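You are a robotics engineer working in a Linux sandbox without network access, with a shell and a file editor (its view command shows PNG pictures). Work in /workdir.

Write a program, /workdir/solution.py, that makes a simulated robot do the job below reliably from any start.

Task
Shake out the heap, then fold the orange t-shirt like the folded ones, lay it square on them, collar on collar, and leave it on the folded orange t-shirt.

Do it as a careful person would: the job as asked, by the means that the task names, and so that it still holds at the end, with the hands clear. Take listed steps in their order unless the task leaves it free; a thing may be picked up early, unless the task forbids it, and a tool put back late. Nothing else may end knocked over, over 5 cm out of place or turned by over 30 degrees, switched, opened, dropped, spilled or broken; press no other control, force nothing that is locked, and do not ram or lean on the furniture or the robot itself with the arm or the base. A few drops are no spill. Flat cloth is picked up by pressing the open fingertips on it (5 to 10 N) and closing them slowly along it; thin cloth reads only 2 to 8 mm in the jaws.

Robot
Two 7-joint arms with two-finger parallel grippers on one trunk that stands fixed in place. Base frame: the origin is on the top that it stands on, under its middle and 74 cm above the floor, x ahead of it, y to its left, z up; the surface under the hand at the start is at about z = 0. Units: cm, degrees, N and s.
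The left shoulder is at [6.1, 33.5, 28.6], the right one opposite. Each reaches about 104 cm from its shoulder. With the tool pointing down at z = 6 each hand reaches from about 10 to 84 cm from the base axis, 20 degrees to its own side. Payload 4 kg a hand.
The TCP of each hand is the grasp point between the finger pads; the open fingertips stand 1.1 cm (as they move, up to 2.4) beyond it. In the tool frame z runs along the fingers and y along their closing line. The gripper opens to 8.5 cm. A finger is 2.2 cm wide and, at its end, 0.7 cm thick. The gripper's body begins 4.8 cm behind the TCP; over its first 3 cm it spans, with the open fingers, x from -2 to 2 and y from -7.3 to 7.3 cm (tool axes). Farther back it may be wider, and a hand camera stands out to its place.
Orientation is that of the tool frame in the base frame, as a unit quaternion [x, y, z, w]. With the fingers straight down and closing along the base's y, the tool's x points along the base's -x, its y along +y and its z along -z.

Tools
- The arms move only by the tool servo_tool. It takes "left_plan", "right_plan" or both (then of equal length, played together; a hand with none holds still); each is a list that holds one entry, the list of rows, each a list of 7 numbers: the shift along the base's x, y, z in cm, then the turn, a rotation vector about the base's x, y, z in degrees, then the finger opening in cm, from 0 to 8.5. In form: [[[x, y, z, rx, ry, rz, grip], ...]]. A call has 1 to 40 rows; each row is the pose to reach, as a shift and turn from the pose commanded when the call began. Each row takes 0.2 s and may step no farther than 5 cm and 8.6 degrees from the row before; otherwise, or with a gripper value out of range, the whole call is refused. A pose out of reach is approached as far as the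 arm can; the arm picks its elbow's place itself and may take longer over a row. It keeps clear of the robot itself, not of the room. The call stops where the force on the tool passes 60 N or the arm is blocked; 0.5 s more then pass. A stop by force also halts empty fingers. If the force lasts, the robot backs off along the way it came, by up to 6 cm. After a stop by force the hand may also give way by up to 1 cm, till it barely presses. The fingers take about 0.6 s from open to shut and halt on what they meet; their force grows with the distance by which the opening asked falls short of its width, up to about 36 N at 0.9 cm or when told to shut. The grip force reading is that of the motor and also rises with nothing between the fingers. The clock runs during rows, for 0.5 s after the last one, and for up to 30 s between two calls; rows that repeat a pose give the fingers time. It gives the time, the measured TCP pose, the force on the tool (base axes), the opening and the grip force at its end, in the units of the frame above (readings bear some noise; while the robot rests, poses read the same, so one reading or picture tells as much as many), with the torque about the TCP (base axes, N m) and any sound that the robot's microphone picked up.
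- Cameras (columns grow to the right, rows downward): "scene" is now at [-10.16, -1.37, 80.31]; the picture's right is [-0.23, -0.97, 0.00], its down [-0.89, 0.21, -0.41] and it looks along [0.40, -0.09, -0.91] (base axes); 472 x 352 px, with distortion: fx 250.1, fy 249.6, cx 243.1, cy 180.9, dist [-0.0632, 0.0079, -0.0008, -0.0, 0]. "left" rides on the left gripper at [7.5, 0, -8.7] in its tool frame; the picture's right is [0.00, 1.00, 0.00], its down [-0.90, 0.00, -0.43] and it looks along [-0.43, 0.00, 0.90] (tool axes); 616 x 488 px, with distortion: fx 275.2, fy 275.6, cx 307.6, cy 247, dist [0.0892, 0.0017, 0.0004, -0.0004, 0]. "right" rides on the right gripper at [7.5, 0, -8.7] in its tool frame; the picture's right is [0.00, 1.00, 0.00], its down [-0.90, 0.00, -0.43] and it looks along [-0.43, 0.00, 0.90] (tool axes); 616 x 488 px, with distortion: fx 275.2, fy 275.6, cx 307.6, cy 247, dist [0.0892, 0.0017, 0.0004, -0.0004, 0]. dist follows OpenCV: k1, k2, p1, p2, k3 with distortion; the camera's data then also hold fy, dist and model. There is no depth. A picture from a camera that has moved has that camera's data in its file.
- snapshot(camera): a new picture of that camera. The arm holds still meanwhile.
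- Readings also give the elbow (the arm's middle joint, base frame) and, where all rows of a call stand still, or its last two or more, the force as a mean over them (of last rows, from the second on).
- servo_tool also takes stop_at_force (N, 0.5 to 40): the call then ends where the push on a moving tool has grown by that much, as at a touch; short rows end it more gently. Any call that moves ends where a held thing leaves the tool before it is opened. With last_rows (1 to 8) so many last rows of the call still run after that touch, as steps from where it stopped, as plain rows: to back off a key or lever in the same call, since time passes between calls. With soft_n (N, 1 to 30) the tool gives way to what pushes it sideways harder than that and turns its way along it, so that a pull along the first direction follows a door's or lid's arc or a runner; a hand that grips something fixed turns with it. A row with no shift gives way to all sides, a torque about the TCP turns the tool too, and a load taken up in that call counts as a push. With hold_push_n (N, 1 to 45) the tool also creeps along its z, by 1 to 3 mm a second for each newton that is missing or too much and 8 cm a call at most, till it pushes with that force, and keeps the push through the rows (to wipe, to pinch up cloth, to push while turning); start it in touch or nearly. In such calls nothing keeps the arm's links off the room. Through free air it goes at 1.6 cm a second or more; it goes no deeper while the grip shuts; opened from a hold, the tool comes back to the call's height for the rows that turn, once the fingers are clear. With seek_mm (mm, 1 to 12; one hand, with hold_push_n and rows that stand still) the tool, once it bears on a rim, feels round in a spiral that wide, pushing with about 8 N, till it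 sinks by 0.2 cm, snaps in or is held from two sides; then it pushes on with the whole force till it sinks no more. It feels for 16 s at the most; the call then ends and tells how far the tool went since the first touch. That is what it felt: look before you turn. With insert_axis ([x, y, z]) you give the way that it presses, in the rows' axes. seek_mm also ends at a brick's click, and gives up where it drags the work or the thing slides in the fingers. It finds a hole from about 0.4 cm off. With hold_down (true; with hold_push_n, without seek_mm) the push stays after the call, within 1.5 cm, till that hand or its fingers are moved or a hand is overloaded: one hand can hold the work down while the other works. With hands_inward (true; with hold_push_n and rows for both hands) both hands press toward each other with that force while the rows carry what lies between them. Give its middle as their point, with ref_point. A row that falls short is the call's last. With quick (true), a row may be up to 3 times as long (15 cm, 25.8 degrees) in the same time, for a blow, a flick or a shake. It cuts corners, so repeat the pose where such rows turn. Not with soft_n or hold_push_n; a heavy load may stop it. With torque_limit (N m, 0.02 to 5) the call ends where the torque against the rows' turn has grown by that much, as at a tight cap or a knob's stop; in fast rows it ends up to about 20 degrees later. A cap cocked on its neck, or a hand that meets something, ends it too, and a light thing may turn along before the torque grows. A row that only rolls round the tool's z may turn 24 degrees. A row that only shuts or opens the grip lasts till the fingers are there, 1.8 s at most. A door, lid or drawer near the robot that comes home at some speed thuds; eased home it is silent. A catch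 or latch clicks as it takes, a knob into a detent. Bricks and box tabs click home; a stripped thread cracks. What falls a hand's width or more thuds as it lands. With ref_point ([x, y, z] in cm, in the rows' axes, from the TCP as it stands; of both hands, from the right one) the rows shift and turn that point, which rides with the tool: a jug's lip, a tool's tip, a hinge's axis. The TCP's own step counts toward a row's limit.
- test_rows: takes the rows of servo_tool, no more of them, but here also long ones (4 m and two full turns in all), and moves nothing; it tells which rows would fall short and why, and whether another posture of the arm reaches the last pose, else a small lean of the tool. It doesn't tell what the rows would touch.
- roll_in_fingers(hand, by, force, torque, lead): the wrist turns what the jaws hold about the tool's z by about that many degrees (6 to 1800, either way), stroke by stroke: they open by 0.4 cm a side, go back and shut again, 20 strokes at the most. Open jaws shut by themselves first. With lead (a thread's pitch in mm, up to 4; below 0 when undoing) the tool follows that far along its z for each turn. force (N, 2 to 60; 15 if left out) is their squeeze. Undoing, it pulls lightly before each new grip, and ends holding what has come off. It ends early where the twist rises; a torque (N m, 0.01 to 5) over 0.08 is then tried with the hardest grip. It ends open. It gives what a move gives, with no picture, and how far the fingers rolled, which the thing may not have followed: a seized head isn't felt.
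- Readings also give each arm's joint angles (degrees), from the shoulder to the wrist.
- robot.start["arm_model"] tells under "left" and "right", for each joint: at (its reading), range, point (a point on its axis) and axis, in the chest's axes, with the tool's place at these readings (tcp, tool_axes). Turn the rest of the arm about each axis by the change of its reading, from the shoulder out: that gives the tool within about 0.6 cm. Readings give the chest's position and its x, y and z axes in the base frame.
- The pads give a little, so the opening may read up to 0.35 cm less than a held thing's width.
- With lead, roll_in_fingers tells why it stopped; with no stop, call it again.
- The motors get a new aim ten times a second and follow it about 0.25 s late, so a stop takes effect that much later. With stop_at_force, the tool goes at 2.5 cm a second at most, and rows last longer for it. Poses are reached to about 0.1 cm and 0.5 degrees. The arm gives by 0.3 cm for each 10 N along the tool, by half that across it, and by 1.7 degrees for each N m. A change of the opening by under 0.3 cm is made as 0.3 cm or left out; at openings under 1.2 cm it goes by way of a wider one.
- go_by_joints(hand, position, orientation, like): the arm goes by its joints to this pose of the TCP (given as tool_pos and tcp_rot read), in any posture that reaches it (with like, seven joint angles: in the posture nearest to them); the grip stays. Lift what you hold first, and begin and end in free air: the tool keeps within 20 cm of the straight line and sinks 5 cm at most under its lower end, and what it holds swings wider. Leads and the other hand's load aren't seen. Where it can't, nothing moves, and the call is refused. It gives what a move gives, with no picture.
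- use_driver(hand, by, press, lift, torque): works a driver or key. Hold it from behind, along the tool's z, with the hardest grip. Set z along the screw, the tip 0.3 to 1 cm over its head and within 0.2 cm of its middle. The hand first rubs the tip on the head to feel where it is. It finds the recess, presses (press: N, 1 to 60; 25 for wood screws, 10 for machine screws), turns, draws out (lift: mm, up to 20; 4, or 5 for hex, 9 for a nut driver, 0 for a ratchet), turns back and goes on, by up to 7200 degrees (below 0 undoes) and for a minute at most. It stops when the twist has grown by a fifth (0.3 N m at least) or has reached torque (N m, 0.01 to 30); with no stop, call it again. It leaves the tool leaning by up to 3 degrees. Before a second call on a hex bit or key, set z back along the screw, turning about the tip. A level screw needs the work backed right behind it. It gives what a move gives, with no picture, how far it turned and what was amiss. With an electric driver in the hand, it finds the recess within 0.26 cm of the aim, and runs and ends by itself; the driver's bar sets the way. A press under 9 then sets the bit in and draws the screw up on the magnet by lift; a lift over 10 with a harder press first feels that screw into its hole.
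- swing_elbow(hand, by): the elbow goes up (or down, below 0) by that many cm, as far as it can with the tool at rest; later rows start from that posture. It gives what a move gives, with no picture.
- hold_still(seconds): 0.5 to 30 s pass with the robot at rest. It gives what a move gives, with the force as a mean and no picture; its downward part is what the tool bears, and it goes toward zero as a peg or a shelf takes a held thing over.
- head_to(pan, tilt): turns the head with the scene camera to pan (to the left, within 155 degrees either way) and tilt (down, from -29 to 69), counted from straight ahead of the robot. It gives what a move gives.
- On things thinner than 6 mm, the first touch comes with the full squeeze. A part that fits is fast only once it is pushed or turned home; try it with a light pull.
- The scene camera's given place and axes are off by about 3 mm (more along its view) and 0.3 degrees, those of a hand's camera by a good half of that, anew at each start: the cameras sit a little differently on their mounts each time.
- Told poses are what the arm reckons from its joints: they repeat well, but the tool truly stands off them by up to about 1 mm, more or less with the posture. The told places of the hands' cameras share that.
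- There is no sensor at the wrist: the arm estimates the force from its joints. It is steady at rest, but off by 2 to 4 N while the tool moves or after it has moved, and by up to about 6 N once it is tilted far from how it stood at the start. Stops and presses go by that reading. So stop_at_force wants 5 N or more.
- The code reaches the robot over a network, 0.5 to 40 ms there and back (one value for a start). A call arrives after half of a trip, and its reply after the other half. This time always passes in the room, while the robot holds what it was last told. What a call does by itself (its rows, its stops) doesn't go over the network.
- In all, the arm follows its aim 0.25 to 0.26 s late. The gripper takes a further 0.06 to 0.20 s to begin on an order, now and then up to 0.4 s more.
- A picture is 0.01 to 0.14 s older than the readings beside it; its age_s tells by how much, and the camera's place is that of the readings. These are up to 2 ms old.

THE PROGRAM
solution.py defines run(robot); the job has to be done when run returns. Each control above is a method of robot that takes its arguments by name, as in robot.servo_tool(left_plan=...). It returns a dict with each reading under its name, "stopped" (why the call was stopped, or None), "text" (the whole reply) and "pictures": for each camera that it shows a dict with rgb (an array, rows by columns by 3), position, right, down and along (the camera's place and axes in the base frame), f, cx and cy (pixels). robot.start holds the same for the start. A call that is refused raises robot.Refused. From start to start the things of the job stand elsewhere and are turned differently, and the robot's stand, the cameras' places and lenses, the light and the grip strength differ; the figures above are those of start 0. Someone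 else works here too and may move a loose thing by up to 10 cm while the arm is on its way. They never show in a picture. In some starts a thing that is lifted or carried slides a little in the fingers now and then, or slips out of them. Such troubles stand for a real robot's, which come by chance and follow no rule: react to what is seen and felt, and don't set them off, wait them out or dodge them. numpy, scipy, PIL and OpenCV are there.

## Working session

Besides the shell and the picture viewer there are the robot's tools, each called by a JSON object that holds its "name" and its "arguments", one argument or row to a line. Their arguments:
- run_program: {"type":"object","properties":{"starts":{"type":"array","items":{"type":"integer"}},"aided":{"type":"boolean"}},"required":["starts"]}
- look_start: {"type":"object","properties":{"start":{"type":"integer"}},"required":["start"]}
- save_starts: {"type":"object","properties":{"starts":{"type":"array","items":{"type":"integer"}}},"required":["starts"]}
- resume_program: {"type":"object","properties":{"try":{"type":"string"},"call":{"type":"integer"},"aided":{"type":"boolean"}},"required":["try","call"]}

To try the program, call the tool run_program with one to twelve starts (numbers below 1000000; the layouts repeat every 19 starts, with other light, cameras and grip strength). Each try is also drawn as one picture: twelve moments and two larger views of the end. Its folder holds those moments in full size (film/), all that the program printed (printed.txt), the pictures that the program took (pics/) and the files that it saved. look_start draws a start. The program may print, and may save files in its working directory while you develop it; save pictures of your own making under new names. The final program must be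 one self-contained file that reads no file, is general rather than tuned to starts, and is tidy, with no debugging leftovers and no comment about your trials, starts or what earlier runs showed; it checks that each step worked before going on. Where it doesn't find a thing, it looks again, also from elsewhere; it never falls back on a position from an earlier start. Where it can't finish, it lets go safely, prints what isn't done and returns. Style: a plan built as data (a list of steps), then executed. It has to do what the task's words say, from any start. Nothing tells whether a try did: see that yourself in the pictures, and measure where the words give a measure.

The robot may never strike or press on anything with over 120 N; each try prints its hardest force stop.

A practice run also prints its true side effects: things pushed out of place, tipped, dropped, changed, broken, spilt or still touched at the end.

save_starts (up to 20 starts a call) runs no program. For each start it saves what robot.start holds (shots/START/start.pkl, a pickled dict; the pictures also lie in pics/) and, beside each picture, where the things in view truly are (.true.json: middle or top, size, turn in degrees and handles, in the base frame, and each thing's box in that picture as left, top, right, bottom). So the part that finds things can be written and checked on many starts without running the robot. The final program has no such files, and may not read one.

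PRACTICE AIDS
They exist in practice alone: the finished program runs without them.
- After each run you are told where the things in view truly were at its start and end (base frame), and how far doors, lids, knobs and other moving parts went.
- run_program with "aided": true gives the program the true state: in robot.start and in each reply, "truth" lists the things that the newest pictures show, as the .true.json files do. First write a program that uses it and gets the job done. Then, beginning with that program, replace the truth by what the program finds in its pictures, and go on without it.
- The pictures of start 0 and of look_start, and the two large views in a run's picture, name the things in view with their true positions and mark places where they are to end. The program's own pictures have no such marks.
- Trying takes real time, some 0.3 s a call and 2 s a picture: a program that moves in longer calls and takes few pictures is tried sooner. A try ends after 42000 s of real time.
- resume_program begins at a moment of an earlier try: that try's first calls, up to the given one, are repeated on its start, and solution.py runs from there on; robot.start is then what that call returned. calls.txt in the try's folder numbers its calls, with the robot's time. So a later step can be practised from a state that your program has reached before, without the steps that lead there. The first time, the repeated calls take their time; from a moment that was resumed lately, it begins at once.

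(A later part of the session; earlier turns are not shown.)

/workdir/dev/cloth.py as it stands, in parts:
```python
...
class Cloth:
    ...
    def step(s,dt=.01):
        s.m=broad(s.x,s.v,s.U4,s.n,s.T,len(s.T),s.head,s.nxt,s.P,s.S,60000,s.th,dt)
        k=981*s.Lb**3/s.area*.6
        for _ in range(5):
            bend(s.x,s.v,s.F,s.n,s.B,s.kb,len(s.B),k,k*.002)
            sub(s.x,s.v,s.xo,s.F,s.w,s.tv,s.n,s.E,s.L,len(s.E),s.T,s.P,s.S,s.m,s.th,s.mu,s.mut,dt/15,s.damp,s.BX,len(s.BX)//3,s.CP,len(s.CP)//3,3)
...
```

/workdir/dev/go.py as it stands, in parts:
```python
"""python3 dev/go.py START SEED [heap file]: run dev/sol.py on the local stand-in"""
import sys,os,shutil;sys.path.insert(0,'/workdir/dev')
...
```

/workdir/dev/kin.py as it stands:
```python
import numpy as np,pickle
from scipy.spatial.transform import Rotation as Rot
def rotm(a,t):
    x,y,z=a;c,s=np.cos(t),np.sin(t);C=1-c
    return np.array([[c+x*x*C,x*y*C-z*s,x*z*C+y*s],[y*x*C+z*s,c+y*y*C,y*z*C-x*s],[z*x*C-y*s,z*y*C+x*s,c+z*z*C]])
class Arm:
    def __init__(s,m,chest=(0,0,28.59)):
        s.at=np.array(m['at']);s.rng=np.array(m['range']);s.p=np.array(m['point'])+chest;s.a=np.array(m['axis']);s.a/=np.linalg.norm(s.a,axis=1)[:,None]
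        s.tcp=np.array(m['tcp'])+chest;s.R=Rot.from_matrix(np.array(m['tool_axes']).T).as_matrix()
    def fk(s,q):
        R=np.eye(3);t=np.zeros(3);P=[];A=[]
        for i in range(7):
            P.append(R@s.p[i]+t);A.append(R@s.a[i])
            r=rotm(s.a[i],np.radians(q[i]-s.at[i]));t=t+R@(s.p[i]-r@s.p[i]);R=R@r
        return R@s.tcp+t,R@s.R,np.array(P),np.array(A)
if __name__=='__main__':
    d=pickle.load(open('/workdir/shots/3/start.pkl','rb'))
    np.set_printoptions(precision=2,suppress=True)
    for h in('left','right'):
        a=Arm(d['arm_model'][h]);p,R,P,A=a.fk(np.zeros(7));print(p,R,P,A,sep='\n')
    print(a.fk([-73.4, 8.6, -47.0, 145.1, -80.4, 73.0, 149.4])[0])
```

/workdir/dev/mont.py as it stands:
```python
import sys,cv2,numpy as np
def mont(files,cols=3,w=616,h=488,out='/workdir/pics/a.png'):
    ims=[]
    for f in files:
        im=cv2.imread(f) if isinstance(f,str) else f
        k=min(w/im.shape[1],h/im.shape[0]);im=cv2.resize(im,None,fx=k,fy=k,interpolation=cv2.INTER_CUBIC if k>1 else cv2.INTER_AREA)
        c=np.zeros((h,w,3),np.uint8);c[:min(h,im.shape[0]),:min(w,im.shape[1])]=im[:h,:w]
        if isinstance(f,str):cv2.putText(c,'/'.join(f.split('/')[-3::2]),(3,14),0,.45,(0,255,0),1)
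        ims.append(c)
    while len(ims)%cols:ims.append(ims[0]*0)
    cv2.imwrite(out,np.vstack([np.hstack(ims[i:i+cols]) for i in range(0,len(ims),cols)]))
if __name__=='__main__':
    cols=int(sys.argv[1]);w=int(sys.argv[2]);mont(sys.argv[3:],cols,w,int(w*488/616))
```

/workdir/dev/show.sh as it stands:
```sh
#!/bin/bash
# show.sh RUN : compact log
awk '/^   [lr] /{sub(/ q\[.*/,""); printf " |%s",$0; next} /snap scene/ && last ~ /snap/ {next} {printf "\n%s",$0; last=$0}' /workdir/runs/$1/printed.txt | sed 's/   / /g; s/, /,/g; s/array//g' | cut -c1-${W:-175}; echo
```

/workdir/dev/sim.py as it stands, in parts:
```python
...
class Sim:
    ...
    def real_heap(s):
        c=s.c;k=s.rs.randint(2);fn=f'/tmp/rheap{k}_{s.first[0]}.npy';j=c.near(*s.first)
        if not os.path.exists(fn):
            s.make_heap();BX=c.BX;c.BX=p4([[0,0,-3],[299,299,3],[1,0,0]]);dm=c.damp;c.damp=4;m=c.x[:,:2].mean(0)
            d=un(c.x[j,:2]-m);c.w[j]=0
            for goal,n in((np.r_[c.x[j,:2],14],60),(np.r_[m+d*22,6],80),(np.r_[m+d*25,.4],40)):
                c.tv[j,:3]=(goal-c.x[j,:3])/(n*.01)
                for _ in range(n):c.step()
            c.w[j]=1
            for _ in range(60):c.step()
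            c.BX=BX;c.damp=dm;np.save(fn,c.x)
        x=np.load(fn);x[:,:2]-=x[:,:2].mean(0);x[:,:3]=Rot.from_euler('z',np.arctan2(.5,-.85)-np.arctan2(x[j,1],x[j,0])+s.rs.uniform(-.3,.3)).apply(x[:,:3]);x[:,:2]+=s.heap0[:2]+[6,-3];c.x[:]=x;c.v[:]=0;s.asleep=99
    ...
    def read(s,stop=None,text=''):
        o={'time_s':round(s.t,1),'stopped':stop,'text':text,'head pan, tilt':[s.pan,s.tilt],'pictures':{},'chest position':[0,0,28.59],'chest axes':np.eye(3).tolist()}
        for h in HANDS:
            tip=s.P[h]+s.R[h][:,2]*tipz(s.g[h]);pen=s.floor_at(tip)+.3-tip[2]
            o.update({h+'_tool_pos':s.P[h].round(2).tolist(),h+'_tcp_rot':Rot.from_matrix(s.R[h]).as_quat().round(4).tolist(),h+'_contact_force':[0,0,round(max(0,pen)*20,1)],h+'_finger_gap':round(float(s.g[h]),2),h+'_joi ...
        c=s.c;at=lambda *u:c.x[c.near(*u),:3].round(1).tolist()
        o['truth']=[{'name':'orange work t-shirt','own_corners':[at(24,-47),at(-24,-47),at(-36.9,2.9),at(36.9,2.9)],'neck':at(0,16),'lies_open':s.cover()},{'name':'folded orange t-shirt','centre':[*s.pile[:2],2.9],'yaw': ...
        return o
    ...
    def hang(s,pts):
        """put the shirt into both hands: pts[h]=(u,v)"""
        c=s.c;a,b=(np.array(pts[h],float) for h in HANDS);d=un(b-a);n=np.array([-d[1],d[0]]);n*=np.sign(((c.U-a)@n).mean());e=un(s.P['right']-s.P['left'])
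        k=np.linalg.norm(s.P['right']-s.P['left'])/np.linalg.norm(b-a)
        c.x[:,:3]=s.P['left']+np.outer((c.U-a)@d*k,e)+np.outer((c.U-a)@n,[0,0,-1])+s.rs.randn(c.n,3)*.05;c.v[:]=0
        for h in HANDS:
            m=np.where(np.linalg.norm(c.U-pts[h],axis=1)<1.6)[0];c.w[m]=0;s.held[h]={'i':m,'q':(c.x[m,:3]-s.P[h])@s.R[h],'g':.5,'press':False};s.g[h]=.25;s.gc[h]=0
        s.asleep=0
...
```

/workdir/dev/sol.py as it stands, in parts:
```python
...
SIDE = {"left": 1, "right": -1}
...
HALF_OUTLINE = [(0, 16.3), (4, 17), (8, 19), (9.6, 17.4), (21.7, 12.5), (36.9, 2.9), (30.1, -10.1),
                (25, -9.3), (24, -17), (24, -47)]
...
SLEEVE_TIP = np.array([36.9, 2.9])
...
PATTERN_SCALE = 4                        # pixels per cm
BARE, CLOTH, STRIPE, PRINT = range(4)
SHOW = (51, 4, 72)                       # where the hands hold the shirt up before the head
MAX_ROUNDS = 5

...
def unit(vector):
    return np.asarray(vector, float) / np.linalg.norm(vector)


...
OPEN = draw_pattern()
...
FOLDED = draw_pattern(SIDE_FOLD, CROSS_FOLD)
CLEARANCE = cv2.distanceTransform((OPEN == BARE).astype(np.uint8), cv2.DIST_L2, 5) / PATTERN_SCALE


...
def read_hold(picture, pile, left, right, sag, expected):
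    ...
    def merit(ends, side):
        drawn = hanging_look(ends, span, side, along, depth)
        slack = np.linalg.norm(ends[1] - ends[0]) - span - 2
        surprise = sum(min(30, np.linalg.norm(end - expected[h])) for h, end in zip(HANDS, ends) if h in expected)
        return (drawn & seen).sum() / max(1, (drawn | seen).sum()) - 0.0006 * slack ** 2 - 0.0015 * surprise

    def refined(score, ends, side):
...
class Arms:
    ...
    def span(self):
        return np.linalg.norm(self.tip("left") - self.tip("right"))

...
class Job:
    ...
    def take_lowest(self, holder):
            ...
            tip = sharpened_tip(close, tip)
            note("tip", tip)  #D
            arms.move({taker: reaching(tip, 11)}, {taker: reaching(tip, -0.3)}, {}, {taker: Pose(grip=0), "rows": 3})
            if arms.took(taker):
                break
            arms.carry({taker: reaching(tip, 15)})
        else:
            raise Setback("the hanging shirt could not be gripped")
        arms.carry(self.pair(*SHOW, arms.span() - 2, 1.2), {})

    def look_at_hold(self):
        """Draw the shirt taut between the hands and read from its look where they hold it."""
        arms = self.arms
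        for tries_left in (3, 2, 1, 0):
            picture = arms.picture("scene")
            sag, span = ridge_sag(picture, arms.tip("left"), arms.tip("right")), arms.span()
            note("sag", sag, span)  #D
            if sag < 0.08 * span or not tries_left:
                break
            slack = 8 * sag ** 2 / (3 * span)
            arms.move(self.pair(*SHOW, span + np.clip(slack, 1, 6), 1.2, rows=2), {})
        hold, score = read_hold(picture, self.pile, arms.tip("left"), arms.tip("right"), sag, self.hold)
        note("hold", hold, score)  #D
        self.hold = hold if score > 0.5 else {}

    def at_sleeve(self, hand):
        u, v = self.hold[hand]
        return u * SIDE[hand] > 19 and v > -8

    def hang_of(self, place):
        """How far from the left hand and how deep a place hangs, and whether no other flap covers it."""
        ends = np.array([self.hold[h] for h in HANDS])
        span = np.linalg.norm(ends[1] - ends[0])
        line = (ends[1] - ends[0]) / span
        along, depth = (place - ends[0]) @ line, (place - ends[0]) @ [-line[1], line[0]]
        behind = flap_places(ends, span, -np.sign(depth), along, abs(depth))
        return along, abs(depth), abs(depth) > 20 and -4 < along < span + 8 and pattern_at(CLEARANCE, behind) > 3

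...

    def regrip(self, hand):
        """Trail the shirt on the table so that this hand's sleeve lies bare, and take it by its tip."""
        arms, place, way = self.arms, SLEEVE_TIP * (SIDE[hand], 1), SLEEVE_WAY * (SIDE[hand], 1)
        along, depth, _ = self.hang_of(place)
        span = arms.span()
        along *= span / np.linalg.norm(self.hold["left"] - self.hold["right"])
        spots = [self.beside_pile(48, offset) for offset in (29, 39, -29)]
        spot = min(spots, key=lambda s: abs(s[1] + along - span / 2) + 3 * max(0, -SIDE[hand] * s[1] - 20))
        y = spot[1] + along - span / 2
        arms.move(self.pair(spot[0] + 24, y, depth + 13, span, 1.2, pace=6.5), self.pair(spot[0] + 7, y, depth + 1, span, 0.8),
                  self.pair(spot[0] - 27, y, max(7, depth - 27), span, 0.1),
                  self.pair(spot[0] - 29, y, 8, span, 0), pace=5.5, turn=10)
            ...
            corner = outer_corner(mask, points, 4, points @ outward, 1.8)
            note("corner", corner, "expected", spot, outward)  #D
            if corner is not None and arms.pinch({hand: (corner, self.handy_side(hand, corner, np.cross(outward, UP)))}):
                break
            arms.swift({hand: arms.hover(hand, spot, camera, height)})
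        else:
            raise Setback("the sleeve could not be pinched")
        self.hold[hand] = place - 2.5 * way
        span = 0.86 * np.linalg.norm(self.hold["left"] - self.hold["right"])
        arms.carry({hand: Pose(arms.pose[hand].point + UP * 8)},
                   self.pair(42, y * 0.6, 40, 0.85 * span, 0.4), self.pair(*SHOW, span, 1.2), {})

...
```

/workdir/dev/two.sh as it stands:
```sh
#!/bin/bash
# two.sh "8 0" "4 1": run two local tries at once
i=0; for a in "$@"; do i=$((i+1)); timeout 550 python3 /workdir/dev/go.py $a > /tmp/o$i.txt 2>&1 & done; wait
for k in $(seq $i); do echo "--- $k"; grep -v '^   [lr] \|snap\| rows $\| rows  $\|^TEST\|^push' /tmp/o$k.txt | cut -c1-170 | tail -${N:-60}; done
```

```bash
cd /workdir; rm -f /tmp/rheap*; python3 - <<'E'
s=open('dev/sim.py').read()
s=s.replace("""(np.r_[m+d*22,6],80),(np.r_[m+d*25,.4],40)):""","""(np.r_[m+d*22,6],80),(np.r_[m+d*25,.4],40)):
                if n==60:
                    for _ in range(150):
                        r=c.x[:,:2]-m;l=np.linalg.norm(r,axis=1);o=(l>10.5);c.v[o,:2]=-r[o]/l[o,None]*25;c.step()""")
open('dev/sim.py','w').write(s)
s=open('dev/sol.py').read()
def rep(a,b,new):
    global s
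    i=s.index(a);j=s.index(b,i)
    s=s[:i]+new+s[j:]
rep('    def hang_of(','    def regrip(','''    def hang_of(self, places):
        """How far from the left hand and how deep these places of the pattern hang."""
        line = unit(self.hold["right"] - self.hold["left"])
        return (places - self.hold["left"]) @ line, abs((places - self.hold["left"]) @ [-line[1], line[0]])

    def next_regrip(self):
        """The hand whose own sleeve hangs lowest, clear of the hem, and can be taken next; or None."""
        for hand in self.hold:
            place = SLEEVE_TIP * (SIDE[hand], 1)
            _, depths = self.hang_of(np.array([place, place * (-1, 1), HALF_OUTLINE[-1], np.multiply(HALF_OUTLINE[-1], (-1, 1))]))
            if not self.at_sleeve(hand) and depths[0] > max(depths[1:]) + 6:
                return hand
        return None

''')
s=s.replace("along, depth, _ = self.hang_of(place)","along, depth = self.hang_of(place)")
s=s.replace('''        span = 0.86 * np.linalg.norm(self.hold["left"] - self.hold["right"])
''','''        span = min(arms.span(), 0.92 * np.linalg.norm(self.hold["left"] - self.hold["right"]))
''')
s=s.replace("if sag < 0.08 * span or not tries_left:","if sag < 0.08 * span or span > LONGEST_SPAN - 1 or not tries_left:").replace("span + np.clip(slack, 1, 6), 1.2","min(span + np.clip(slack, 1, 8), LONGEST_SPAN), 1.2")
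s=s.replace("MAX_ROUNDS = 5","LONGEST_SPAN = 75\nMAX_ROUNDS = 5").replace("arms.span() - 2, 1.2","min(arms.span() - 2, LONGEST_SPAN), 1.2")
s=s.replace('''CLEARANCE = cv2.distanceTransform((OPEN == BARE).astype(np.uint8), cv2.DIST_L2, 5) / PATTERN_SCALE
''','')
open('dev/sol.py','w').write(s)
E
N=50 dev/two.sh "8 0" "4 1"
```

```text
--- 1
== find the pile
[0s sim 8.4] joints  
[1s sim 16.2] joints  
pile [44.88, -27.76, 3.7] 9.3 0.94
pile [45.41, -27.91, 3.7] 10.0 0.98
== take the shirt by its edge
edge [47.53, 23.56, 0.0] [36.14, 33.46, 0.0]
edge [47.59, 23.5, 0.0] [36.53, 33.31, 0.0]
== take it by both sleeves
tip [44.23, 8.26, 60.8]
tip [44.88, 2.39, 60.8]
tip [42.25, 3.09, 60.8]
tip [41.31, 4.17, 60.55]
sag 4.69 30.35
sag 2.85 32.29
sag 1.66 33.29
fits [(0.5, [[19, -14], [-22, -16]], 1), (0.49, [[-19, -14], [24, -16]], 1), (0.49, [[-5, 16], [13, -12]], -1), (0.44, [[-6, 16], [16, -16]], 1), (0.43, [[13, 11], [12, -
hold {'left': array([ 19. , -14.5]), 'right': array([-22., -16.])} 0.5
tip [53.37, 9.8, 9.7]
tip [43.49, 15.47, 16.7]
tip [43.23, 15.27, 16.7]
tip [43.05, 14.71, 17.4]
tip [42.99, 16.05, 16.48]
sag 7.2 75.0
fits [(0.85, [[-24, -44], [35, 5]], 1), (0.85, [[24, -44], [-35, 5]], 1), (0.84, [[23, -45], [-33, 6]], 1), (0.83, [[-22, -46], [32, 8]], 1), (0.83, [[26, -41], [-34, 4]]
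hold {'left': array([-24., -44.]), 'right': array([34.75,  5.  ])} 0.85
corner [44.75, 10.9, 0.0] expected [48.0, 12.15, 0.0] [0.89, 0.46, 0.0]
sag 9.88 34.07
sag 5.09 41.7
sag 4.64 43.36
[90s sim 77.5] 3 rows stopped in row 1 (left hand): the held thing left the tool 
not done: take it by both sleeves the shirt slipped out of the fingers
RESULT along 0.9..11.7 (+-18.2) across -1.6..17.3 (+-13.8) top 73.4 neck 3.5,2.5,33.9 t 77 active 55
24.3 left grips 48 at [(-8, -24), (-8, -16), (-4, -24), (-4, -20), (-4, -16), (0, -36), (0, -32), (0, -28), (0, -24), (0, -20), (0, -16), (0, -12), (4
35.9 right grips 9 at [(-36, 0), (-36, 4), (-32, 0), (-32, 4)]
36.8 right short (10, 1.7, [14, 30, -79, 2, 40, 117, -44])
55.2 left grips 7 at [(20, -44), (24, -48), (24, -44), (24, -40)]
69.6 right grips 7 at [(32, 0), (36, 0), (36, 4)]
77.0 torn out of left
--- 2
[0s sim 7.4] joints  
[1s sim 14.3] joints  
pile [43.25, 8.94, 3.7] -2.8 0.93
pile [43.75, 8.91, 3.7] -2.8 0.96
== take the shirt by its edge
edge [38.7, 60.13, 0.0] [31.35, 72.81, 0.0]
edge [38.8, 60.01, 0.0] [31.45, 72.63, 0.0]
== take it by both sleeves
tip [43.7, 35.82, 59.4]
tip [43.26, 34.47, 59.4]
tip [43.52, 33.79, 59.4]
tip [43.38, 34.35, 58.77]
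sag 3.7 31.96
sag 2.82 33.11
sag 2.03 34.11
fits [(0.5, [[19, -14], [-24, -17]], 1), (0.5, [[-19, -15], [24, -15]], 1), (0.49, [[-7, 16], [11, -13]], -1), (0.45, [[9, 12], [12, -20]], -1), (0.44, [[9, 11], [12, -24
hold {'left': array([ 19. , -14.5]), 'right': array([-24.25, -16.75])} 0.5
tip [43.9, -17.35, 13.9]
tip [44.81, -14.58, 13.2]
tip [43.51, -13.51, 13.2]
tip [43.46, -17.56, 13.15]
sag 10.75 75.0
fits [(0.83, [[24, -46], [-34, 5]], 1), (0.83, [[23, -46], [-34, 6]], 1), (0.82, [[-24, -46], [34, 5]], 1), (0.82, [[-23, -46], [34, 6]], 1), (0.77, [[25, -43], [-35, 4]]
hold {'left': array([ 24. , -45.5]), 'right': array([-34.,   5.])} 0.83
corner [48.25, 36.49, 0.0] expected [48.0, 37.74, 0.0] [0.9, 0.44, 0.0]
sag 10.29 60.35
sag 5.36 65.02
sag 4.02 66.2
fits [(0.92, [[33, 1], [-34, 6]], 1), (0.92, [[33, 1], [-34, 6]], -1), (0.92, [[34, 0], [-34, 6]], 1), (0.92, [[34, 0], [-34, 6]], -1), (0.74, [[37, 0], [-11, -48]], 1)]
hold {'left': array([33.,  1.]), 'right': array([-34.  ,   5.75])} 0.92
== shake it out
== lay it open
== take it by its middle
middle left [40.05, 73.07, 0.0] 0.91
middle right [42.12, 31.17, 0.0] 0.89
== lay it down doubled
== take it along one side
doubled [35.53, -25.4, 0.3] [0.0, 1.0, 0.0] expected [34.2, -26.07, 0.3] 0.71
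== fold it onto the pile
== check it
RESULT along -16.2..18.3 (+-18.2) across -12.7..14.5 (+-13.8) top 5.8 neck -14.5,-0.9,3.8 t 120 active 87
24.1 left grips 54 at [(-8, -24), (-8, -16), (-4, -36), (-4, -28), (-4, -24), (-4, -20), (-4, -16), (-4, -12), (0, -36), (0, -32), (0, -28), (0, -24),
35.8 right grips 6 at [(-36, 0), (-36, 4)]
36.7 right short (10, 1.9, [29, 30, 73, 2, -101, 115, -49])
53.6 left grips 4 at [(20, -44), (24, -44)]
68.2 left grips 12 at [(32, 0), (32, 4), (36, 0), (36, 4)]
91.7 left grips 5 at [(20, -16), (24, -16)]
91.7 right grips 3 at [(-24, -16), (-20, -16)]
107.8 left grips 9 at [(12, -24), (12, -20), (12, -12), (16, -24), (16, -12)]
107.8 right grips 10 at [(12, -48), (12, -44), (12, 8), (12, 12), (16, -48), (16, -44), (16, 8), (16, 12)]
```

```bash
cd /workdir; ls /tmp/go4_1/*.png | xargs -n1 basename | tr '\n' ' '; python3 dev/mont.py 4 400 $(ls /tmp/go4_1/0*.png | tail -12)
```

```text
001_scene.png 002_right.png 003_left.png 004_right.png 005_scene.png 006_left.png 007_left.png 008_right.png 009_scene.png 010_right.png 011_scene.png 012_right.png 013_scene.png 014_scene.png 015_scene.png 016_scene.png 017_left.png 018_scene.png 019_left.png 020_scene.png 021_left.png 022_scene.png 023_scene.png 024_left.png 025_scene.png 026_scene.png 027_scene.png 028_scene.png 029_scene.png 030_left.png 031_right.png 032_scene.png 033_left.png 034_scene.png 035_scene.png 036_right.png 037_scene.png sheet.png 
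```

View /workdir/pics/a.png

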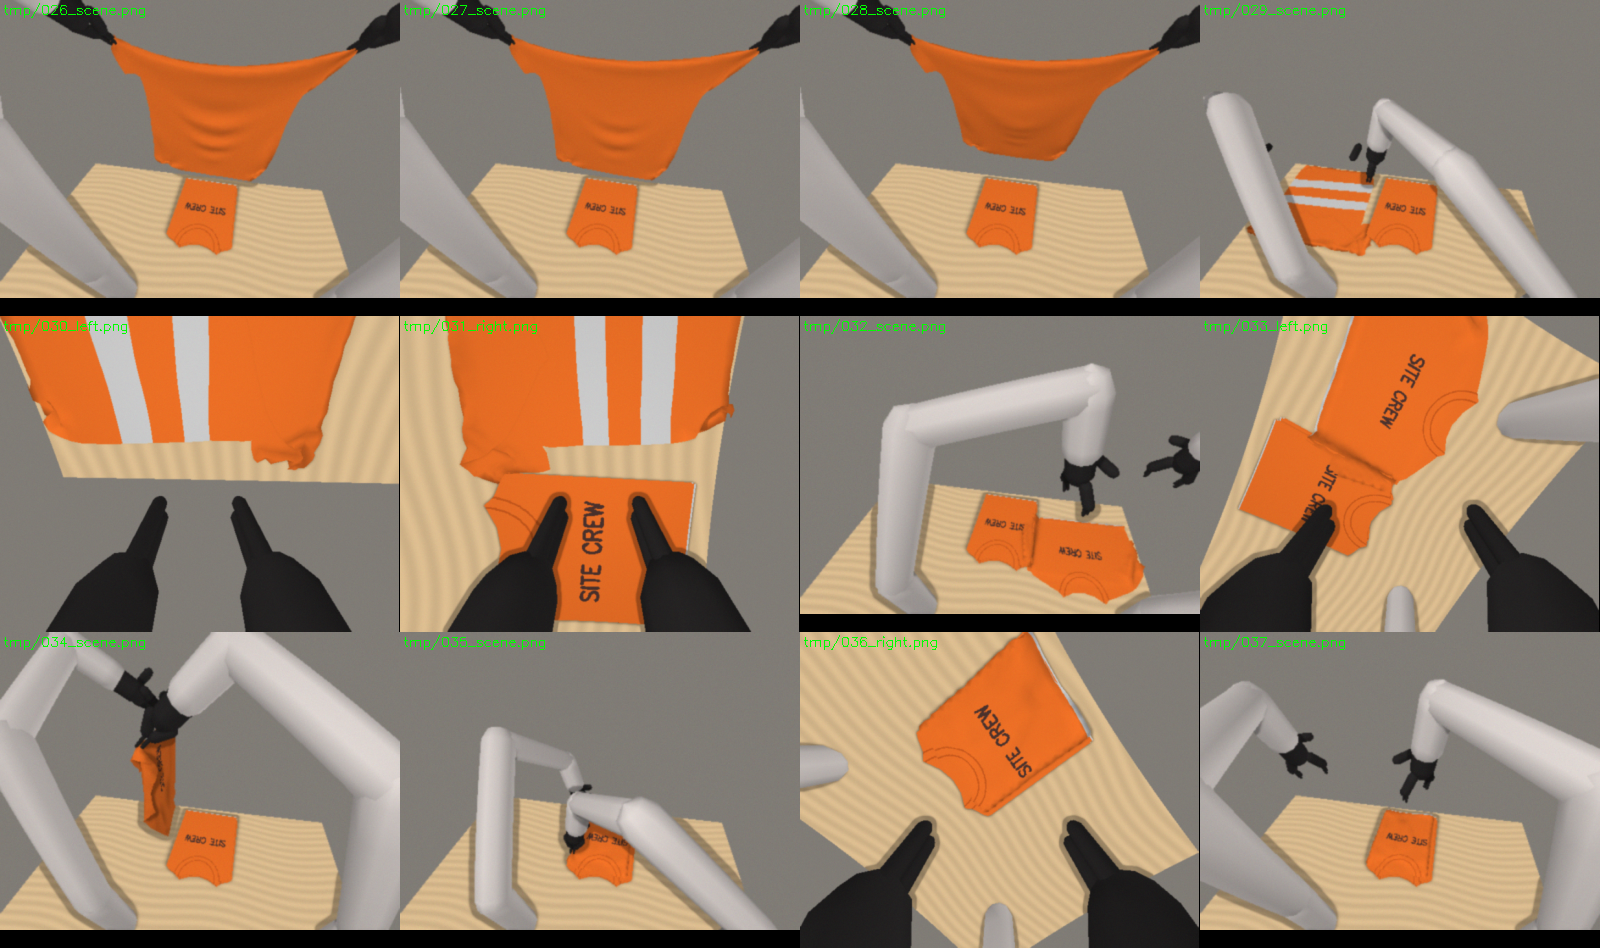

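```bash
cd /workdir; python3 - <<'E'
s=open('dev/sol.py').read()
s=s.replace('''        return (drawn & seen).sum() / max(1, (drawn | seen).sum()) - 0.0006 * slack ** 2 - 0.0015 * surprise
''','''        surprise += 12 * (ends[0, 0] < ends[1, 0])
        return (drawn & seen).sum() / max(1, (drawn | seen).sum()) - 0.0006 * slack ** 2 - 0.0015 * surprise
''')
open('dev/sol.py','w').write(s)
E
cp dev/sol.py solution.py
```

```text
(no output)
```

{"name": "run_program", "arguments": {
  "starts": [14,4],
  "aided": true
}}

```text
start 14: the program ran to its end; ended at 113 s after 96 calls; force stops 0; side effects: none; picture: runs/011_start14/film.png
truly, at the start (base frame, cm): pile top [46.3, -34.3, 3.5], turned 97.0 degrees; orange work t-shirt middle [28.1, 29.9, 4.4], its own corners (two of the hem, then the upper outer ends) [[26.7, 39.2, 0.4], [30.1, 28.9, 0.2], [14.8, 37.1, 1.2], [33.7, 37.1, 0.1]], the middle of its top edge [25.6, 18.6, 0.4], 12% lying open; folded orange t-shirt middle [46.7, -34.4, 2.9], turned 99.0 degrees; folded orange t-shirt middle [46.4, -35.7, 0.9], turned 96.0 degrees
truly, at the end (base frame, cm): pile top [46.3, -34.3, 3.5], turned 97.0 degrees; orange work t-shirt middle [48.6, -33.1, 5.1], its own corners (two of the hem, then the upper outer ends) [[35.0, -36.5, 4.1], [35.2, -30.7, 4.9], [44.6, -40.9, 4.9], [42.7, -26.2, 4.0]], the middle of its top edge [30.3, -36.5, 4.1], 27% lying open; folded orange t-shirt middle [46.7, -34.4, 2.9], turned 99.0 degrees; folded orange t-shirt middle [46.4, -35.7, 0.9], turned 96.0 degrees
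ne  T [[25.4, -30.4, 0.7], [25.9, 7.9, 0.1], [34.2, 16.0, 0.1], [29.6, -37.6, 6.7]] [18.0, -10.9, 0.2] 0.49
[1936s sim ] snap left  T [[25.4, -30.4, 0.7], [25.9, 7.9, 0.1], [34.2, 16.0, 0.1], [29.6, -37.6, 6.7]] [18.0, -10.9, 0.2] 0.49
doubled [35.6, -10.22, 0.3] [-0.03, 1.0, 0.0] expected [34.2, -9.62, 0.3] 0.73
[1945s sim 94.8] 11 rows  
   l [25.8, 3.2, 14.1] F[0.5, 0.5, -0.9] gap 4.54 q[69, 20, 16, 118, -8, 43, -50] 
   r [48.5, 3.8, 14.2] F[-0.2, 0.6, 1.5] gap 4.54 q[24, 47, -33, 74, 26, 66, -58]
[1964s sim 96.1] 4 rows  
   l [25.8, 3.2, 2.6] F[-1.0, 1.6, 14.7] gap 4.64 q[63, 36, 9, 124, -15, 22, -43] 
   r [48.6, 3.8, 2.6] F[-1.8, -1.3, 8.9] gap 4.61 q[25, 56, -29, 80, 31, 52, -62]
push {'left': 15.6, 'right': 7.4}
[1988s sim 96.8] 1 rows  
   l [25.8, 3.2, 2.6] F[-0.1, 0.5, 6.8] gap 4.61 q[63, 36, 10, 124, -15, 22, -43] 
   r [48.6, 3.8, 2.6] F[-1.6, -1.3, 8.6] gap 4.61 q[25, 56, -29, 80, 31, 52, -62]
push {'left': 7.7, 'right': 7.1}
[2091s sim 98.0] 3 rows  
   l [25.8, 3.1, 2.9] F[1.4, 0.1, 2.4] gap 0.68 q[63, 35, 10, 124, -15, 22, -43] 
   r [48.6, 3.9, 2.9] F[0.2, -0.4, 6.2] gap 0.76 q[25, 56, -29, 80, 31, 52, -62]
== fold it onto the pile
[2285s sim 102.2] 15 rows  
   l [35.3, -18.9, 59.2] F[2.8, -0.9, -1.7] gap 0.47 q[61, 17, 16, 47, -25, 80, -58] 
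   r [57.5, -18.0, 59.0] F[-1.0, 0.7, 0.3] gap 0.47 q[-36, 31, -68, 46, -7, 86, -2]
[2288s sim ] snap scene  T [[32.6, -18.4, 20.2], [34.1, -20.5, 48.2], [42.0, -17.4, 38.5], [42.8, -20.1, 10.2]] [28.7, -23.8, 45.0] 0.07
[2442s sim 106.4] 18 rows  
   l [36.0, -22.8, 7.4] F[0.7, -2.5, 0.3] gap 0.47 q[68, 50, 16, 77, -23, 46, -53] 
   r [58.7, -20.0, 7.3] F[0.2, -0.2, 6.0] gap 0.47 q[-14, 53, -40, 84, 25, 52, -20]
[2444s sim ] snap scene  T [[35.0, -36.4, 4.1], [35.2, -30.5, 4.8], [44.6, -40.8, 4.9], [42.7, -26.2, 4.0]] [30.3, -36.4, 4.1] 0.27
[2579s sim 109.9] 5 rows  
   l [35.5, -19.8, 16.2] F[0.3, 0.1, -1.6] gap 3.96 q[68, 40, 17, 78, -20, 54, -54] 
   r [58.1, -17.1, 16.0] F[-0.9, 0.9, -0.6] gap 4.0 q[-12, 46, -42, 79, 20, 63, -21]
== check it
[2589s sim 112.9] 12 rows  
   l [42.0, 42.0, 42.0] F[-0.5, 0.5, 0.1] gap 8.5 q[52, -17, 52, 98, 14, 71, -19] 
   r [40.5, -34.5, 40.0] F[-0.7, 0.4, 0.0] gap 8.53 q[-51, -3, -44, 93, -4, 80, 6]
[2591s sim ] snap right  T [[35.0, -36.5, 4.1], [35.2, -30.7, 4.9], [44.6, -40.9, 4.9], [42.7, -26.2, 4.0]] [30.3, -36.5, 4.1] 0.27
[2592s sim ] snap scene  T [[35.0, -36.5, 4.1], [35.2, -30.7, 4.9], [44.6, -40.9, 4.9], [42.7, -26.2, 4.0]] [30.3, -36.5, 4.1] 0.27

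start 4: the program ran to its end; ended at 104 s after 82 calls; force stops 0; side effects: none; picture: runs/011_start4/film.png
truly, at the start (base frame, cm): pile top [42.6, 9.3, 3.5], turned 85.0 degrees; orange work t-shirt middle [29.0, 66.4, 4.4], its own corners (two of the hem, then the upper outer ends) [[30.5, 75.7, 0.4], [30.6, 64.9, 0.2], [18.5, 77.4, 1.2], [36.5, 71.6, 0.1]], the middle of its top edge [23.2, 56.5, 0.4], 12% lying open; folded orange t-shirt middle [42.9, 9.2, 2.9], turned 87.0 degrees; folded orange t-shirt middle [42.4, 9.3, 0.9], turned 84.0 degrees
truly, at the end (base frame, cm): pile top [42.6, 9.2, 3.5], turned 86.0 degrees; orange work t-shirt middle [34.9, -26.2, 1.5], its own corners (two of the hem, then the upper outer ends) [[24.6, -49.7, 0.9], [31.3, -7.3, 0.2], [26.5, -3.4, 2.9], [32.0, -49.5, -0.8]], the middle of its top edge [18.1, -23.5, 0.2], 44% lying open; folded orange t-shirt middle [42.9, 9.1, 2.9], turned 87.0 degrees; folded orange t-shirt middle [42.4, 9.3, 0.9], turned 84.0 degrees
 -52, 90, 32] 
   r [22.8, 21.8, 8.2] F[1.2, 0.0, 1.6] gap 0.32 q[56, 42, -26, 100, 43, 26, -36]
== take it by its middle
[1964s sim 81.6] 17 rows  
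   l [49.6, 67.7, 24.0] F[-0.4, -0.1, 0.5] gap 4.56 q[-24, 38, 30, 68, -18, 78, 142] 
   r [42.2, 22.6, 24.0] F[-0.5, -1.7, 0.1] gap 4.51 q[42, 53, -42, 45, 32, 82, 20]
[1966s sim ] snap scene  T [[66.7, 19.7, 1.6], [70.7, 66.9, 0.6], [21.3, 81.7, 3.1], [23.2, 22.2, 3.1]] [37.0, 51.5, 0.6] 0.68
[1967s sim ] snap left  T [[66.7, 19.7, 1.6], [70.7, 66.9, 0.6], [21.3, 81.7, 3.1], [23.2, 22.2, 3.1]] [37.0, 51.5, 0.6] 0.68
middle left [39.46, 67.54, 0.0] 0.87
[1968s sim ] snap right  T [[66.7, 19.7, 1.6], [70.7, 66.9, 0.6], [21.3, 81.7, 3.1], [23.2, 22.2, 3.1]] [37.0, 51.5, 0.6] 0.68
middle right [35.19, 28.33, 0.0] 0.61
[1990s sim 83.5] 6 rows  
   l [39.4, 67.6, 2.4] F[-0.4, -2.5, 9.4] gap 4.6 q[-37, 45, 15, 100, -18, 38, 158] 
   r [35.2, 28.3, 2.5] F[-1.4, -1.5, 8.8] gap 4.56 q[51, 69, -38, 51, 37, 65, 3]
push {'left': 8.9, 'right': 8.700000000000001}
[2087s sim 84.7] 3 rows  
   l [39.5, 67.6, 2.7] F[1.1, -1.7, 4.5] gap 0.71 q[-37, 44, 15, 100, -17, 38, 157] 
   r [35.2, 28.3, 2.8] F[-1.4, -1.0, 4.9] gap 0.71 q[51, 68, -38, 52, 37, 65, 3]
== lay it down doubled
[2408s sim 95.3] 36 rows  
   l [52.2, -5.6, 8.0] F[1.0, 0.0, -0.1] gap 0.23 q[-134, -70, -119, 57, -75, 100, 96] 
   r [52.2, -45.9, 4.4] F[-1.0, -0.5, 0.4] gap 0.21 q[-22, 59, 0, 68, -9, 80, 119]
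== take it along one side
[2463s sim 100.4] 13 rows  
   l [29.5, -12.5, 42.2] F[1.5, 0.2, -0.4] gap 8.53 q[-82, -41, -86, 60, -53, 106, 35] 
   r [42.0, -42.0, 42.0] F[0.2, -2.8, 1.5] gap 8.53 q[-17, -7, 3, 97, -8, 70, 4]
[2466s sim ] snap scene  T [[24.6, -49.7, 0.9], [31.3, -7.3, 0.2], [26.5, -3.4, 2.9], [32.0, -49.5, -0.8]] [18.1, -23.5, 0.2] 0.44
[2467s sim ] snap left  T [[24.6, -49.7, 0.9], [31.3, -7.3, 0.2], [26.5, -3.4, 2.9], [32.0, -49.5, -0.8]] [18.1, -23.5, 0.2] 0.44
doubled [34.46, -25.1, 0.3] [0.05, 1.0, 0.0] expected [34.2, -25.7, 0.3] 0.69
TEST right hand would fall short: row 10 (row 10: the arm would meet the other arm; short by 7.3 cm and 5.0 degrees; no clear posture reaches the last pose from here; it does with the tool turned by [-1.0, -15.0, 0.0] degrees about the base axes)
[2481s sim 103.5] 10 rows  
   l [48.5, -12.0, 14.1] F[-0.1, 0.7, -0.2] gap 4.51 q[-109, -70, -96, 58, -70, 96, -10] 
   r [28.4, -15.9, 18.6] F[-0.8, -0.6, 0.2] gap 4.51 q[7, 6, -35, 127, 8, 46, -53]
not done: take it along one side a hand did not get to its place
```

```bash
cd /workdir; ls runs/011_start14/pics/*.png | xargs -n1 basename | tr '\n' ' '; echo; ls runs/011_start4/pics/*.png | xargs -n1 basename | tr '\n' ' '; W=215 dev/show.sh 011_start14 | sed -n '8,200p'
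```

```text
000_left.png 000_right.png 000_scene.png 006_scene.png 009_right.png 011_left.png 012_right.png 013_scene.png 016_left.png 019_left.png 029_right.png 030_scene.png 033_right.png 034_scene.png 040_scene.png 043_scene.png 049_right.png 057_scene.png 060_scene.png 063_scene.png 066_scene.png 072_scene.png 073_left.png 074_right.png 084_scene.png 085_left.png 098_scene.png 101_scene.png 107_right.png 108_scene.png 
000_left.png 000_right.png 000_scene.png 006_scene.png 009_right.png 011_left.png 012_right.png 013_scene.png 016_left.png 019_left.png 029_right.png 030_scene.png 034_right.png 035_scene.png 038_right.png 039_scene.png 045_scene.png 051_right.png 061_scene.png 064_scene.png 067_scene.png 070_scene.png 076_scene.png 077_left.png 078_right.png 089_scene.png 090_left.png [36s sim ] snap right  T [[26.7,39.2,0.4],[30.1,28.9,0.2],[14.8,37.1,1.2],[33.7,37.1,0.1]] [25.6,18.6,0.4] 0.12
pile [47.3,-34.46,3.7] 8.6 0.93
== take the shirt by its edge
[40s sim ] snap left  T [[26.7,39.2,0.4],[30.1,28.9,0.2],[14.8,37.1,1.2],[33.7,37.1,0.1]] [25.6,18.6,0.4] 0.12
[41s sim ] snap right  T [[26.7,39.2,0.4],[30.1,28.9,0.2],[14.8,37.1,1.2],[33.7,37.1,0.1]] [25.6,18.6,0.4] 0.12
[47s sim 21.9] 3 rows | l [27.0,29.8,45.1] F[1.0,1.0,-1.1] gap 8.53 | r [42.0,-41.9,42.0] F[-2.2,-0.1,0.9] gap 8.53
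[48s sim ] snap left  T [[26.7,39.2,0.4],[30.1,28.9,0.2],[14.8,37.1,1.2],[33.7,37.1,0.1]] [25.6,18.6,0.4] 0.12
edge [27.3,29.6,0.0] [15.64,35.62,0.0]
[52s sim 23.6] 2 rows | l [27.3,32.3,36.1] F[-0.4,-0.8,0.1] gap 8.53 | r [42.0,-42.0,42.0] F[-1.3,-0.4,1.5] gap 8.53
[53s sim ] snap left  T [[26.7,39.2,0.4],[30.1,28.9,0.2],[14.8,37.1,1.2],[33.7,37.1,0.1]] [25.6,18.6,0.4] 0.12
edge [27.44,29.83,0.0] [15.3,35.1,0.0]
[85s sim 26.3] 9 rows | l [16.6,35.3,2.7] F[2.0,-1.7,7.3] gap 4.61 | r [42.0,-42.0,42.0] F[-1.3,-1.0,1.6] gap 8.53
push {'left': 7.2}
[125s sim 27.6] 3 rows | l [16.8,35.3,2.9] F[1.9,-3.2,3.3] gap 0.58 | r [42.0,-42.0,42.0] F[-1.2,-0.8,1.7] gap 8.53
== take it by both sleeves
[327s sim 32.2] 20 rows | l [42.1,8.0,95.1] F[0.3,0.9,-3.4] gap 0.36 | r [59.0,-10.9,27.9] F[1.9,2.9,0.1] gap 8.53
[376s sim ] snap right  T [[48.2,14.8,21.7],[42.6,3.0,44.0],[44.2,7.4,95.6],[43.8,3.7,31.7]] [40.4,10.9,66.6] 0.07
tip [50.95,10.12,23.0]
[425s sim 35.3] 2 rows | l [42.1,8.0,95.1] F[0.1,1.5,-3.3] gap 0.36 | r [46.6,-6.9,29.0] F[1.2,1.7,1.2] gap 8.53
[427s sim ] snap right  T [[49.7,13.5,21.6],[42.2,2.6,44.1],[44.2,7.4,95.6],[43.4,3.2,31.8]] [40.1,10.5,66.6] 0.07
tip [50.86,9.95,23.0]
tip [49.18,10.32,21.77]
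[573s sim 40.0] 10 rows | l [42.1,8.0,95.1] F[-0.3,1.7,-3.4] gap 0.36 | r [49.1,10.6,23.2] F[1.3,3.6,1.1] gap 0.36
[674s sim 43.4] 14 rows | l [49.5,39.4,73.3] F[-0.8,0.0,-1.2] gap 0.36 | r [49.4,-31.4,73.2] F[-0.8,1.0,0.3] gap 0.36
[676s sim ] snap scene  T [[52.9,-30.9,72.5],[52.4,-2.5,38.8],[51.4,39.2,72.2],[51.4,-6.2,25.6]] [52.8,27.3,42.8] 0.18
sag 11.53 69.86
[706s sim 44.5] 3 rows | l [49.6,41.8,73.2] F[-0.3,-0.6,-1.0] gap 0.36 | r [49.5,-33.9,73.2] F[-0.6,2.8,0.6] gap 0.36
[707s sim ] snap scene  T [[53.0,-33.5,72.5],[51.2,-1.9,41.8],[51.5,41.7,72.2],[51.4,-6.2,27.8]] [52.9,27.7,43.7] 0.16
sag 4.3 74.94
fits [(0.89,[[31,8],[-25,-46]],-1),(0.87,[[34,6],[-27,-46]],-1),(0.81,[[30,9],[-23,-47]],1),(0.8,[[33,6],[-28,-46]],1),(0.76,[[-30,9],[23,-47]],1)]
hold {'left': ([31.25, 8.  ]),'right': ([-24.75,-46.25])} 0.89
[850s sim 49.5] 19 rows | l [19.1,46.0,9.9] F[0.5,-2.9,-1.5] gap 0.32 | r [19.8,-30.2,9.5] F[-0.9,3.2,2.0] gap 0.36
[980s sim 53.4] 10 rows | l [19.1,46.1,10.0] F[0.2,-1.8,-2.0] gap 0.32 | r [48.0,-5.1,26.0] F[-0.9,1.6,0.6] gap 4.46
[982s sim ] snap right  T [[18.3,-28.4,0.2],[38.0,1.9,1.4],[19.2,45.7,7.8],[48.6,-3.4,0.1]] [38.3,31.0,0.2] 0.48
corner [47.75,-4.27,0.0] expected [48.0,-5.02,0.0] [0.91,-0.4,0.0]
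[1074s sim 55.1] 6 rows | l [19.1,46.1,10.0] F[0.2,-1.8,-1.8] gap 0.32 | r [47.8,-4.3,2.4] F[-1.5,-0.5,8.2] gap 4.57
push {'right': 7.6}
[1140s sim 56.2] 3 rows | l [19.1,46.1,10.0] F[0.2,-1.7,-1.9] gap 0.32 | r [47.8,-4.2,2.6] F[-2.4,0.2,6.4] gap 0.4
[1360s sim 60.6] 15 rows | l [49.6,33.4,73.3] F[-0.6,0.5,-1.5] gap 0.32 | r [49.5,-25.4,73.2] F[-1.1,0.4,-0.9] gap 0.36
[1362s sim ] snap scene  T [[51.5,-18.6,17.4],[49.2,28.1,19.4],[51.5,33.1,72.3],[52.1,-24.8,72.5]] [59.6,6.0,56.6] 0.18
sag 9.7 57.92
[1391s sim 61.8] 3 rows | l [49.6,35.5,73.4] F[0.3,-1.1,-1.5] gap 0.32 | r [49.5,-27.6,73.2] F[-0.1,3.4,0.3] gap 0.36
[1393s sim ] snap scene  T [[51.3,-18.7,18.1],[50.5,27.9,20.1],[51.5,35.2,72.4],[52.2,-27.1,72.5]] [56.8,6.1,58.8] 0.14
sag 5.06 62.25
[1420s sim 62.9] 3 rows | l [49.6,36.0,73.4] F[0.5,-0.7,-2.0] gap 0.32 | r [49.5,-28.1,73.2] F[-0.7,3.4,0.5] gap 0.36
[1421s sim ] snap scene  T [[51.4,-18.7,18.3],[50.8,27.8,20.3],[51.5,35.8,72.4],[52.2,-27.7,72.5]] [56.4,6.1,59.6] 0.12
sag 3.22 63.34
fits [(0.93,[[32,5],[-35,4]],1),(0.93,[[32,5],[-35,4]],-1),(0.92,[[33,5],[-34,5]],1),(0.92,[[33,5],[-34,5]],-1),(0.92,[[33,4],[-33,5]],1)]
hold {'left': ([32.5, 5. ]),'right': ([-34.75,4.25])} 0.93
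== shake it out
[1518s sim 66.8] 15 rows | l [49.6,36.1,73.4] F[-0.5,0.4,-2.0] gap 0.32 | r [49.5,-28.1,73.3] F[-2.4,0.7,-0.6] gap 0.36
[1519s sim ] snap scene  T [[48.5,-18.6,18.5],[51.3,27.8,20.3],[51.5,35.9,72.3],[52.2,-27.7,72.6]] [56.0,5.9,59.1] 0.14
== lay it open
[1625s sim 71.4] 20 rows | l [23.1,40.3,6.8] F[2.1,-1.2,-1.6] gap 0.32 | r [23.6,-24.5,8.0] F[0.5,1.7,2.4] gap 0.36
== take it by its middle
[1665s sim 76.2] 15 rows | l [45.1,30.6,24.0] F[0.5,-0.7,-1.3] gap 4.46 | r [44.6,-13.4,23.9] F[-1.9,0.1,2.0] gap 4.57
[1667s sim ] snap scene  T [[72.9,-16.8,0.8],[72.4,32.1,0.1],[23.2,41.9,1.3],[24.0,-24.9,1.6]] [36.1,9.3,0.6] 0.75
[1668s sim ] snap left  T [[72.9,-16.8,0.8],[72.4,32.1,0.1],[23.2,41.9,1.3],[24.0,-24.9,1.6]] [36.1,9.3,0.6] 0.75
middle left [40.67,29.65,0.0] 0.91
[1669s sim ] snap right  T [[72.9,-16.8,0.8],[72.4,32.1,0.1],[23.2,41.9,1.3],[24.0,-24.9,1.6]] [36.1,9.3,0.6] 0.75
middle right [40.69,-13.86,0.0] 0.79
[1686s sim 78.1] 5 rows | l [40.7,29.7,2.4] F[-1.2,-0.3,9.1] gap 4.54 | r [40.7,-13.9,2.4] F[1.0,-1.4,10.4] gap 4.61
push {'left': 10.4,'right': 8.4}
[1725s sim 79.7] 3 rows | l [40.8,29.6,2.7] F[0.0,-2.1,4.5] gap 0.47 | r [40.7,-13.8,2.6] F[-2.3,-0.4,6.1] gap 0.4
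== lay it down doubled
[1888s sim 86.1] 25 rows | l [52.3,12.4,4.4] F[-0.2,-1.7,-1.8] gap 0.4 | r [52.2,-31.7,8.0] F[-1.1,1.7,1.4] gap 0.36
== take it along one side
[1934s sim 90.7] 13 rows | l [28.7,3.1,42.2] F[1.1,-0.6,-1.4] gap 8.53 | r [42.0,-42.0,41.9] F[-1.0,-0.5,0.8] gap 8.53
[1936s sim ] snap scene  T [[25.4,-30.4,0.7],[25.9,7.9,0.1],[34.2,16.0,0.1],[29.6,-37.6,6.7]] [18.0,-10.9,0.2] 0.49
[1936s sim ] snap left  T [[25.4,-30.4,0.7],[25.9,7.9,0.1],[34.2,16.0,0.1],[29.6,-37.6,6.7]] [18.0,-10.9,0.2] 0.49
doubled [35.6,-10.22,0.3] [-0.03,1.0,0.0] expected [34.2,-9.62,0.3] 0.73
[1945s sim 94.8] 11 rows | l [25.8,3.2,14.1] F[0.5,0.5,-0.9] gap 4.54 | r [48.5,3.8,14.2] F[-0.2,0.6,1.5] gap 4.54
[1964s sim 96.1] 4 rows | l [25.8,3.2,2.6] F[-1.0,1.6,14.7] gap 4.64 | r [48.6,3.8,2.6] F[-1.8,-1.3,8.9] gap 4.61
push {'left': 15.6,'right': 7.4}
[1988s sim 96.8] 1 rows | l [25.8,3.2,2.6] F[-0.1,0.5,6.8] gap 4.61 | r [48.6,3.8,2.6] F[-1.6,-1.3,8.6] gap 4.61
push {'left': 7.7,'right': 7.1}
[2091s sim 98.0] 3 rows | l [25.8,3.1,2.9] F[1.4,0.1,2.4] gap 0.68 | r [48.6,3.9,2.9] F[0.2,-0.4,6.2] gap 0.76
== fold it onto the pile
[2285s sim 102.2] 15 rows | l [35.3,-18.9,59.2] F[2.8,-0.9,-1.7] gap 0.47 | r [57.5,-18.0,59.0] F[-1.0,0.7,0.3] gap 0.47
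[2288s sim ] snap scene  T [[32.6,-18.4,20.2],[34.1,-20.5,48.2],[42.0,-17.4,38.5],[42.8,-20.1,10.2]] [28.7,-23.8,45.0] 0.07
[2442s sim 106.4] 18 rows | l [36.0,-22.8,7.4] F[0.7,-2.5,0.3] gap 0.47 | r [58.7,-20.0,7.3] F[0.2,-0.2,6.0] gap 0.47
[2444s sim ] snap scene  T [[35.0,-36.4,4.1],[35.2,-30.5,4.8],[44.6,-40.8,4.9],[42.7,-26.2,4.0]] [30.3,-36.4,4.1] 0.27
[2579s sim 109.9] 5 rows | l [35.5,-19.8,16.2] F[0.3,0.1,-1.6] gap 3.96 | r [58.1,-17.1,16.0] F[-0.9,0.9,-0.6] gap 4.0
== check it
[2589s sim 112.9] 12 rows | l [42.0,42.0,42.0] F[-0.5,0.5,0.1] gap 8.5 | r [40.5,-34.5,40.0] F[-0.7,0.4,0.0] gap 8.53
[2591s sim ] snap right  T [[35.0,-36.5,4.1],[35.2,-30.7,4.9],[44.6,-40.9,4.9],[42.7,-26.2,4.0]] [30.3,-36.5,4.1] 0.27
```

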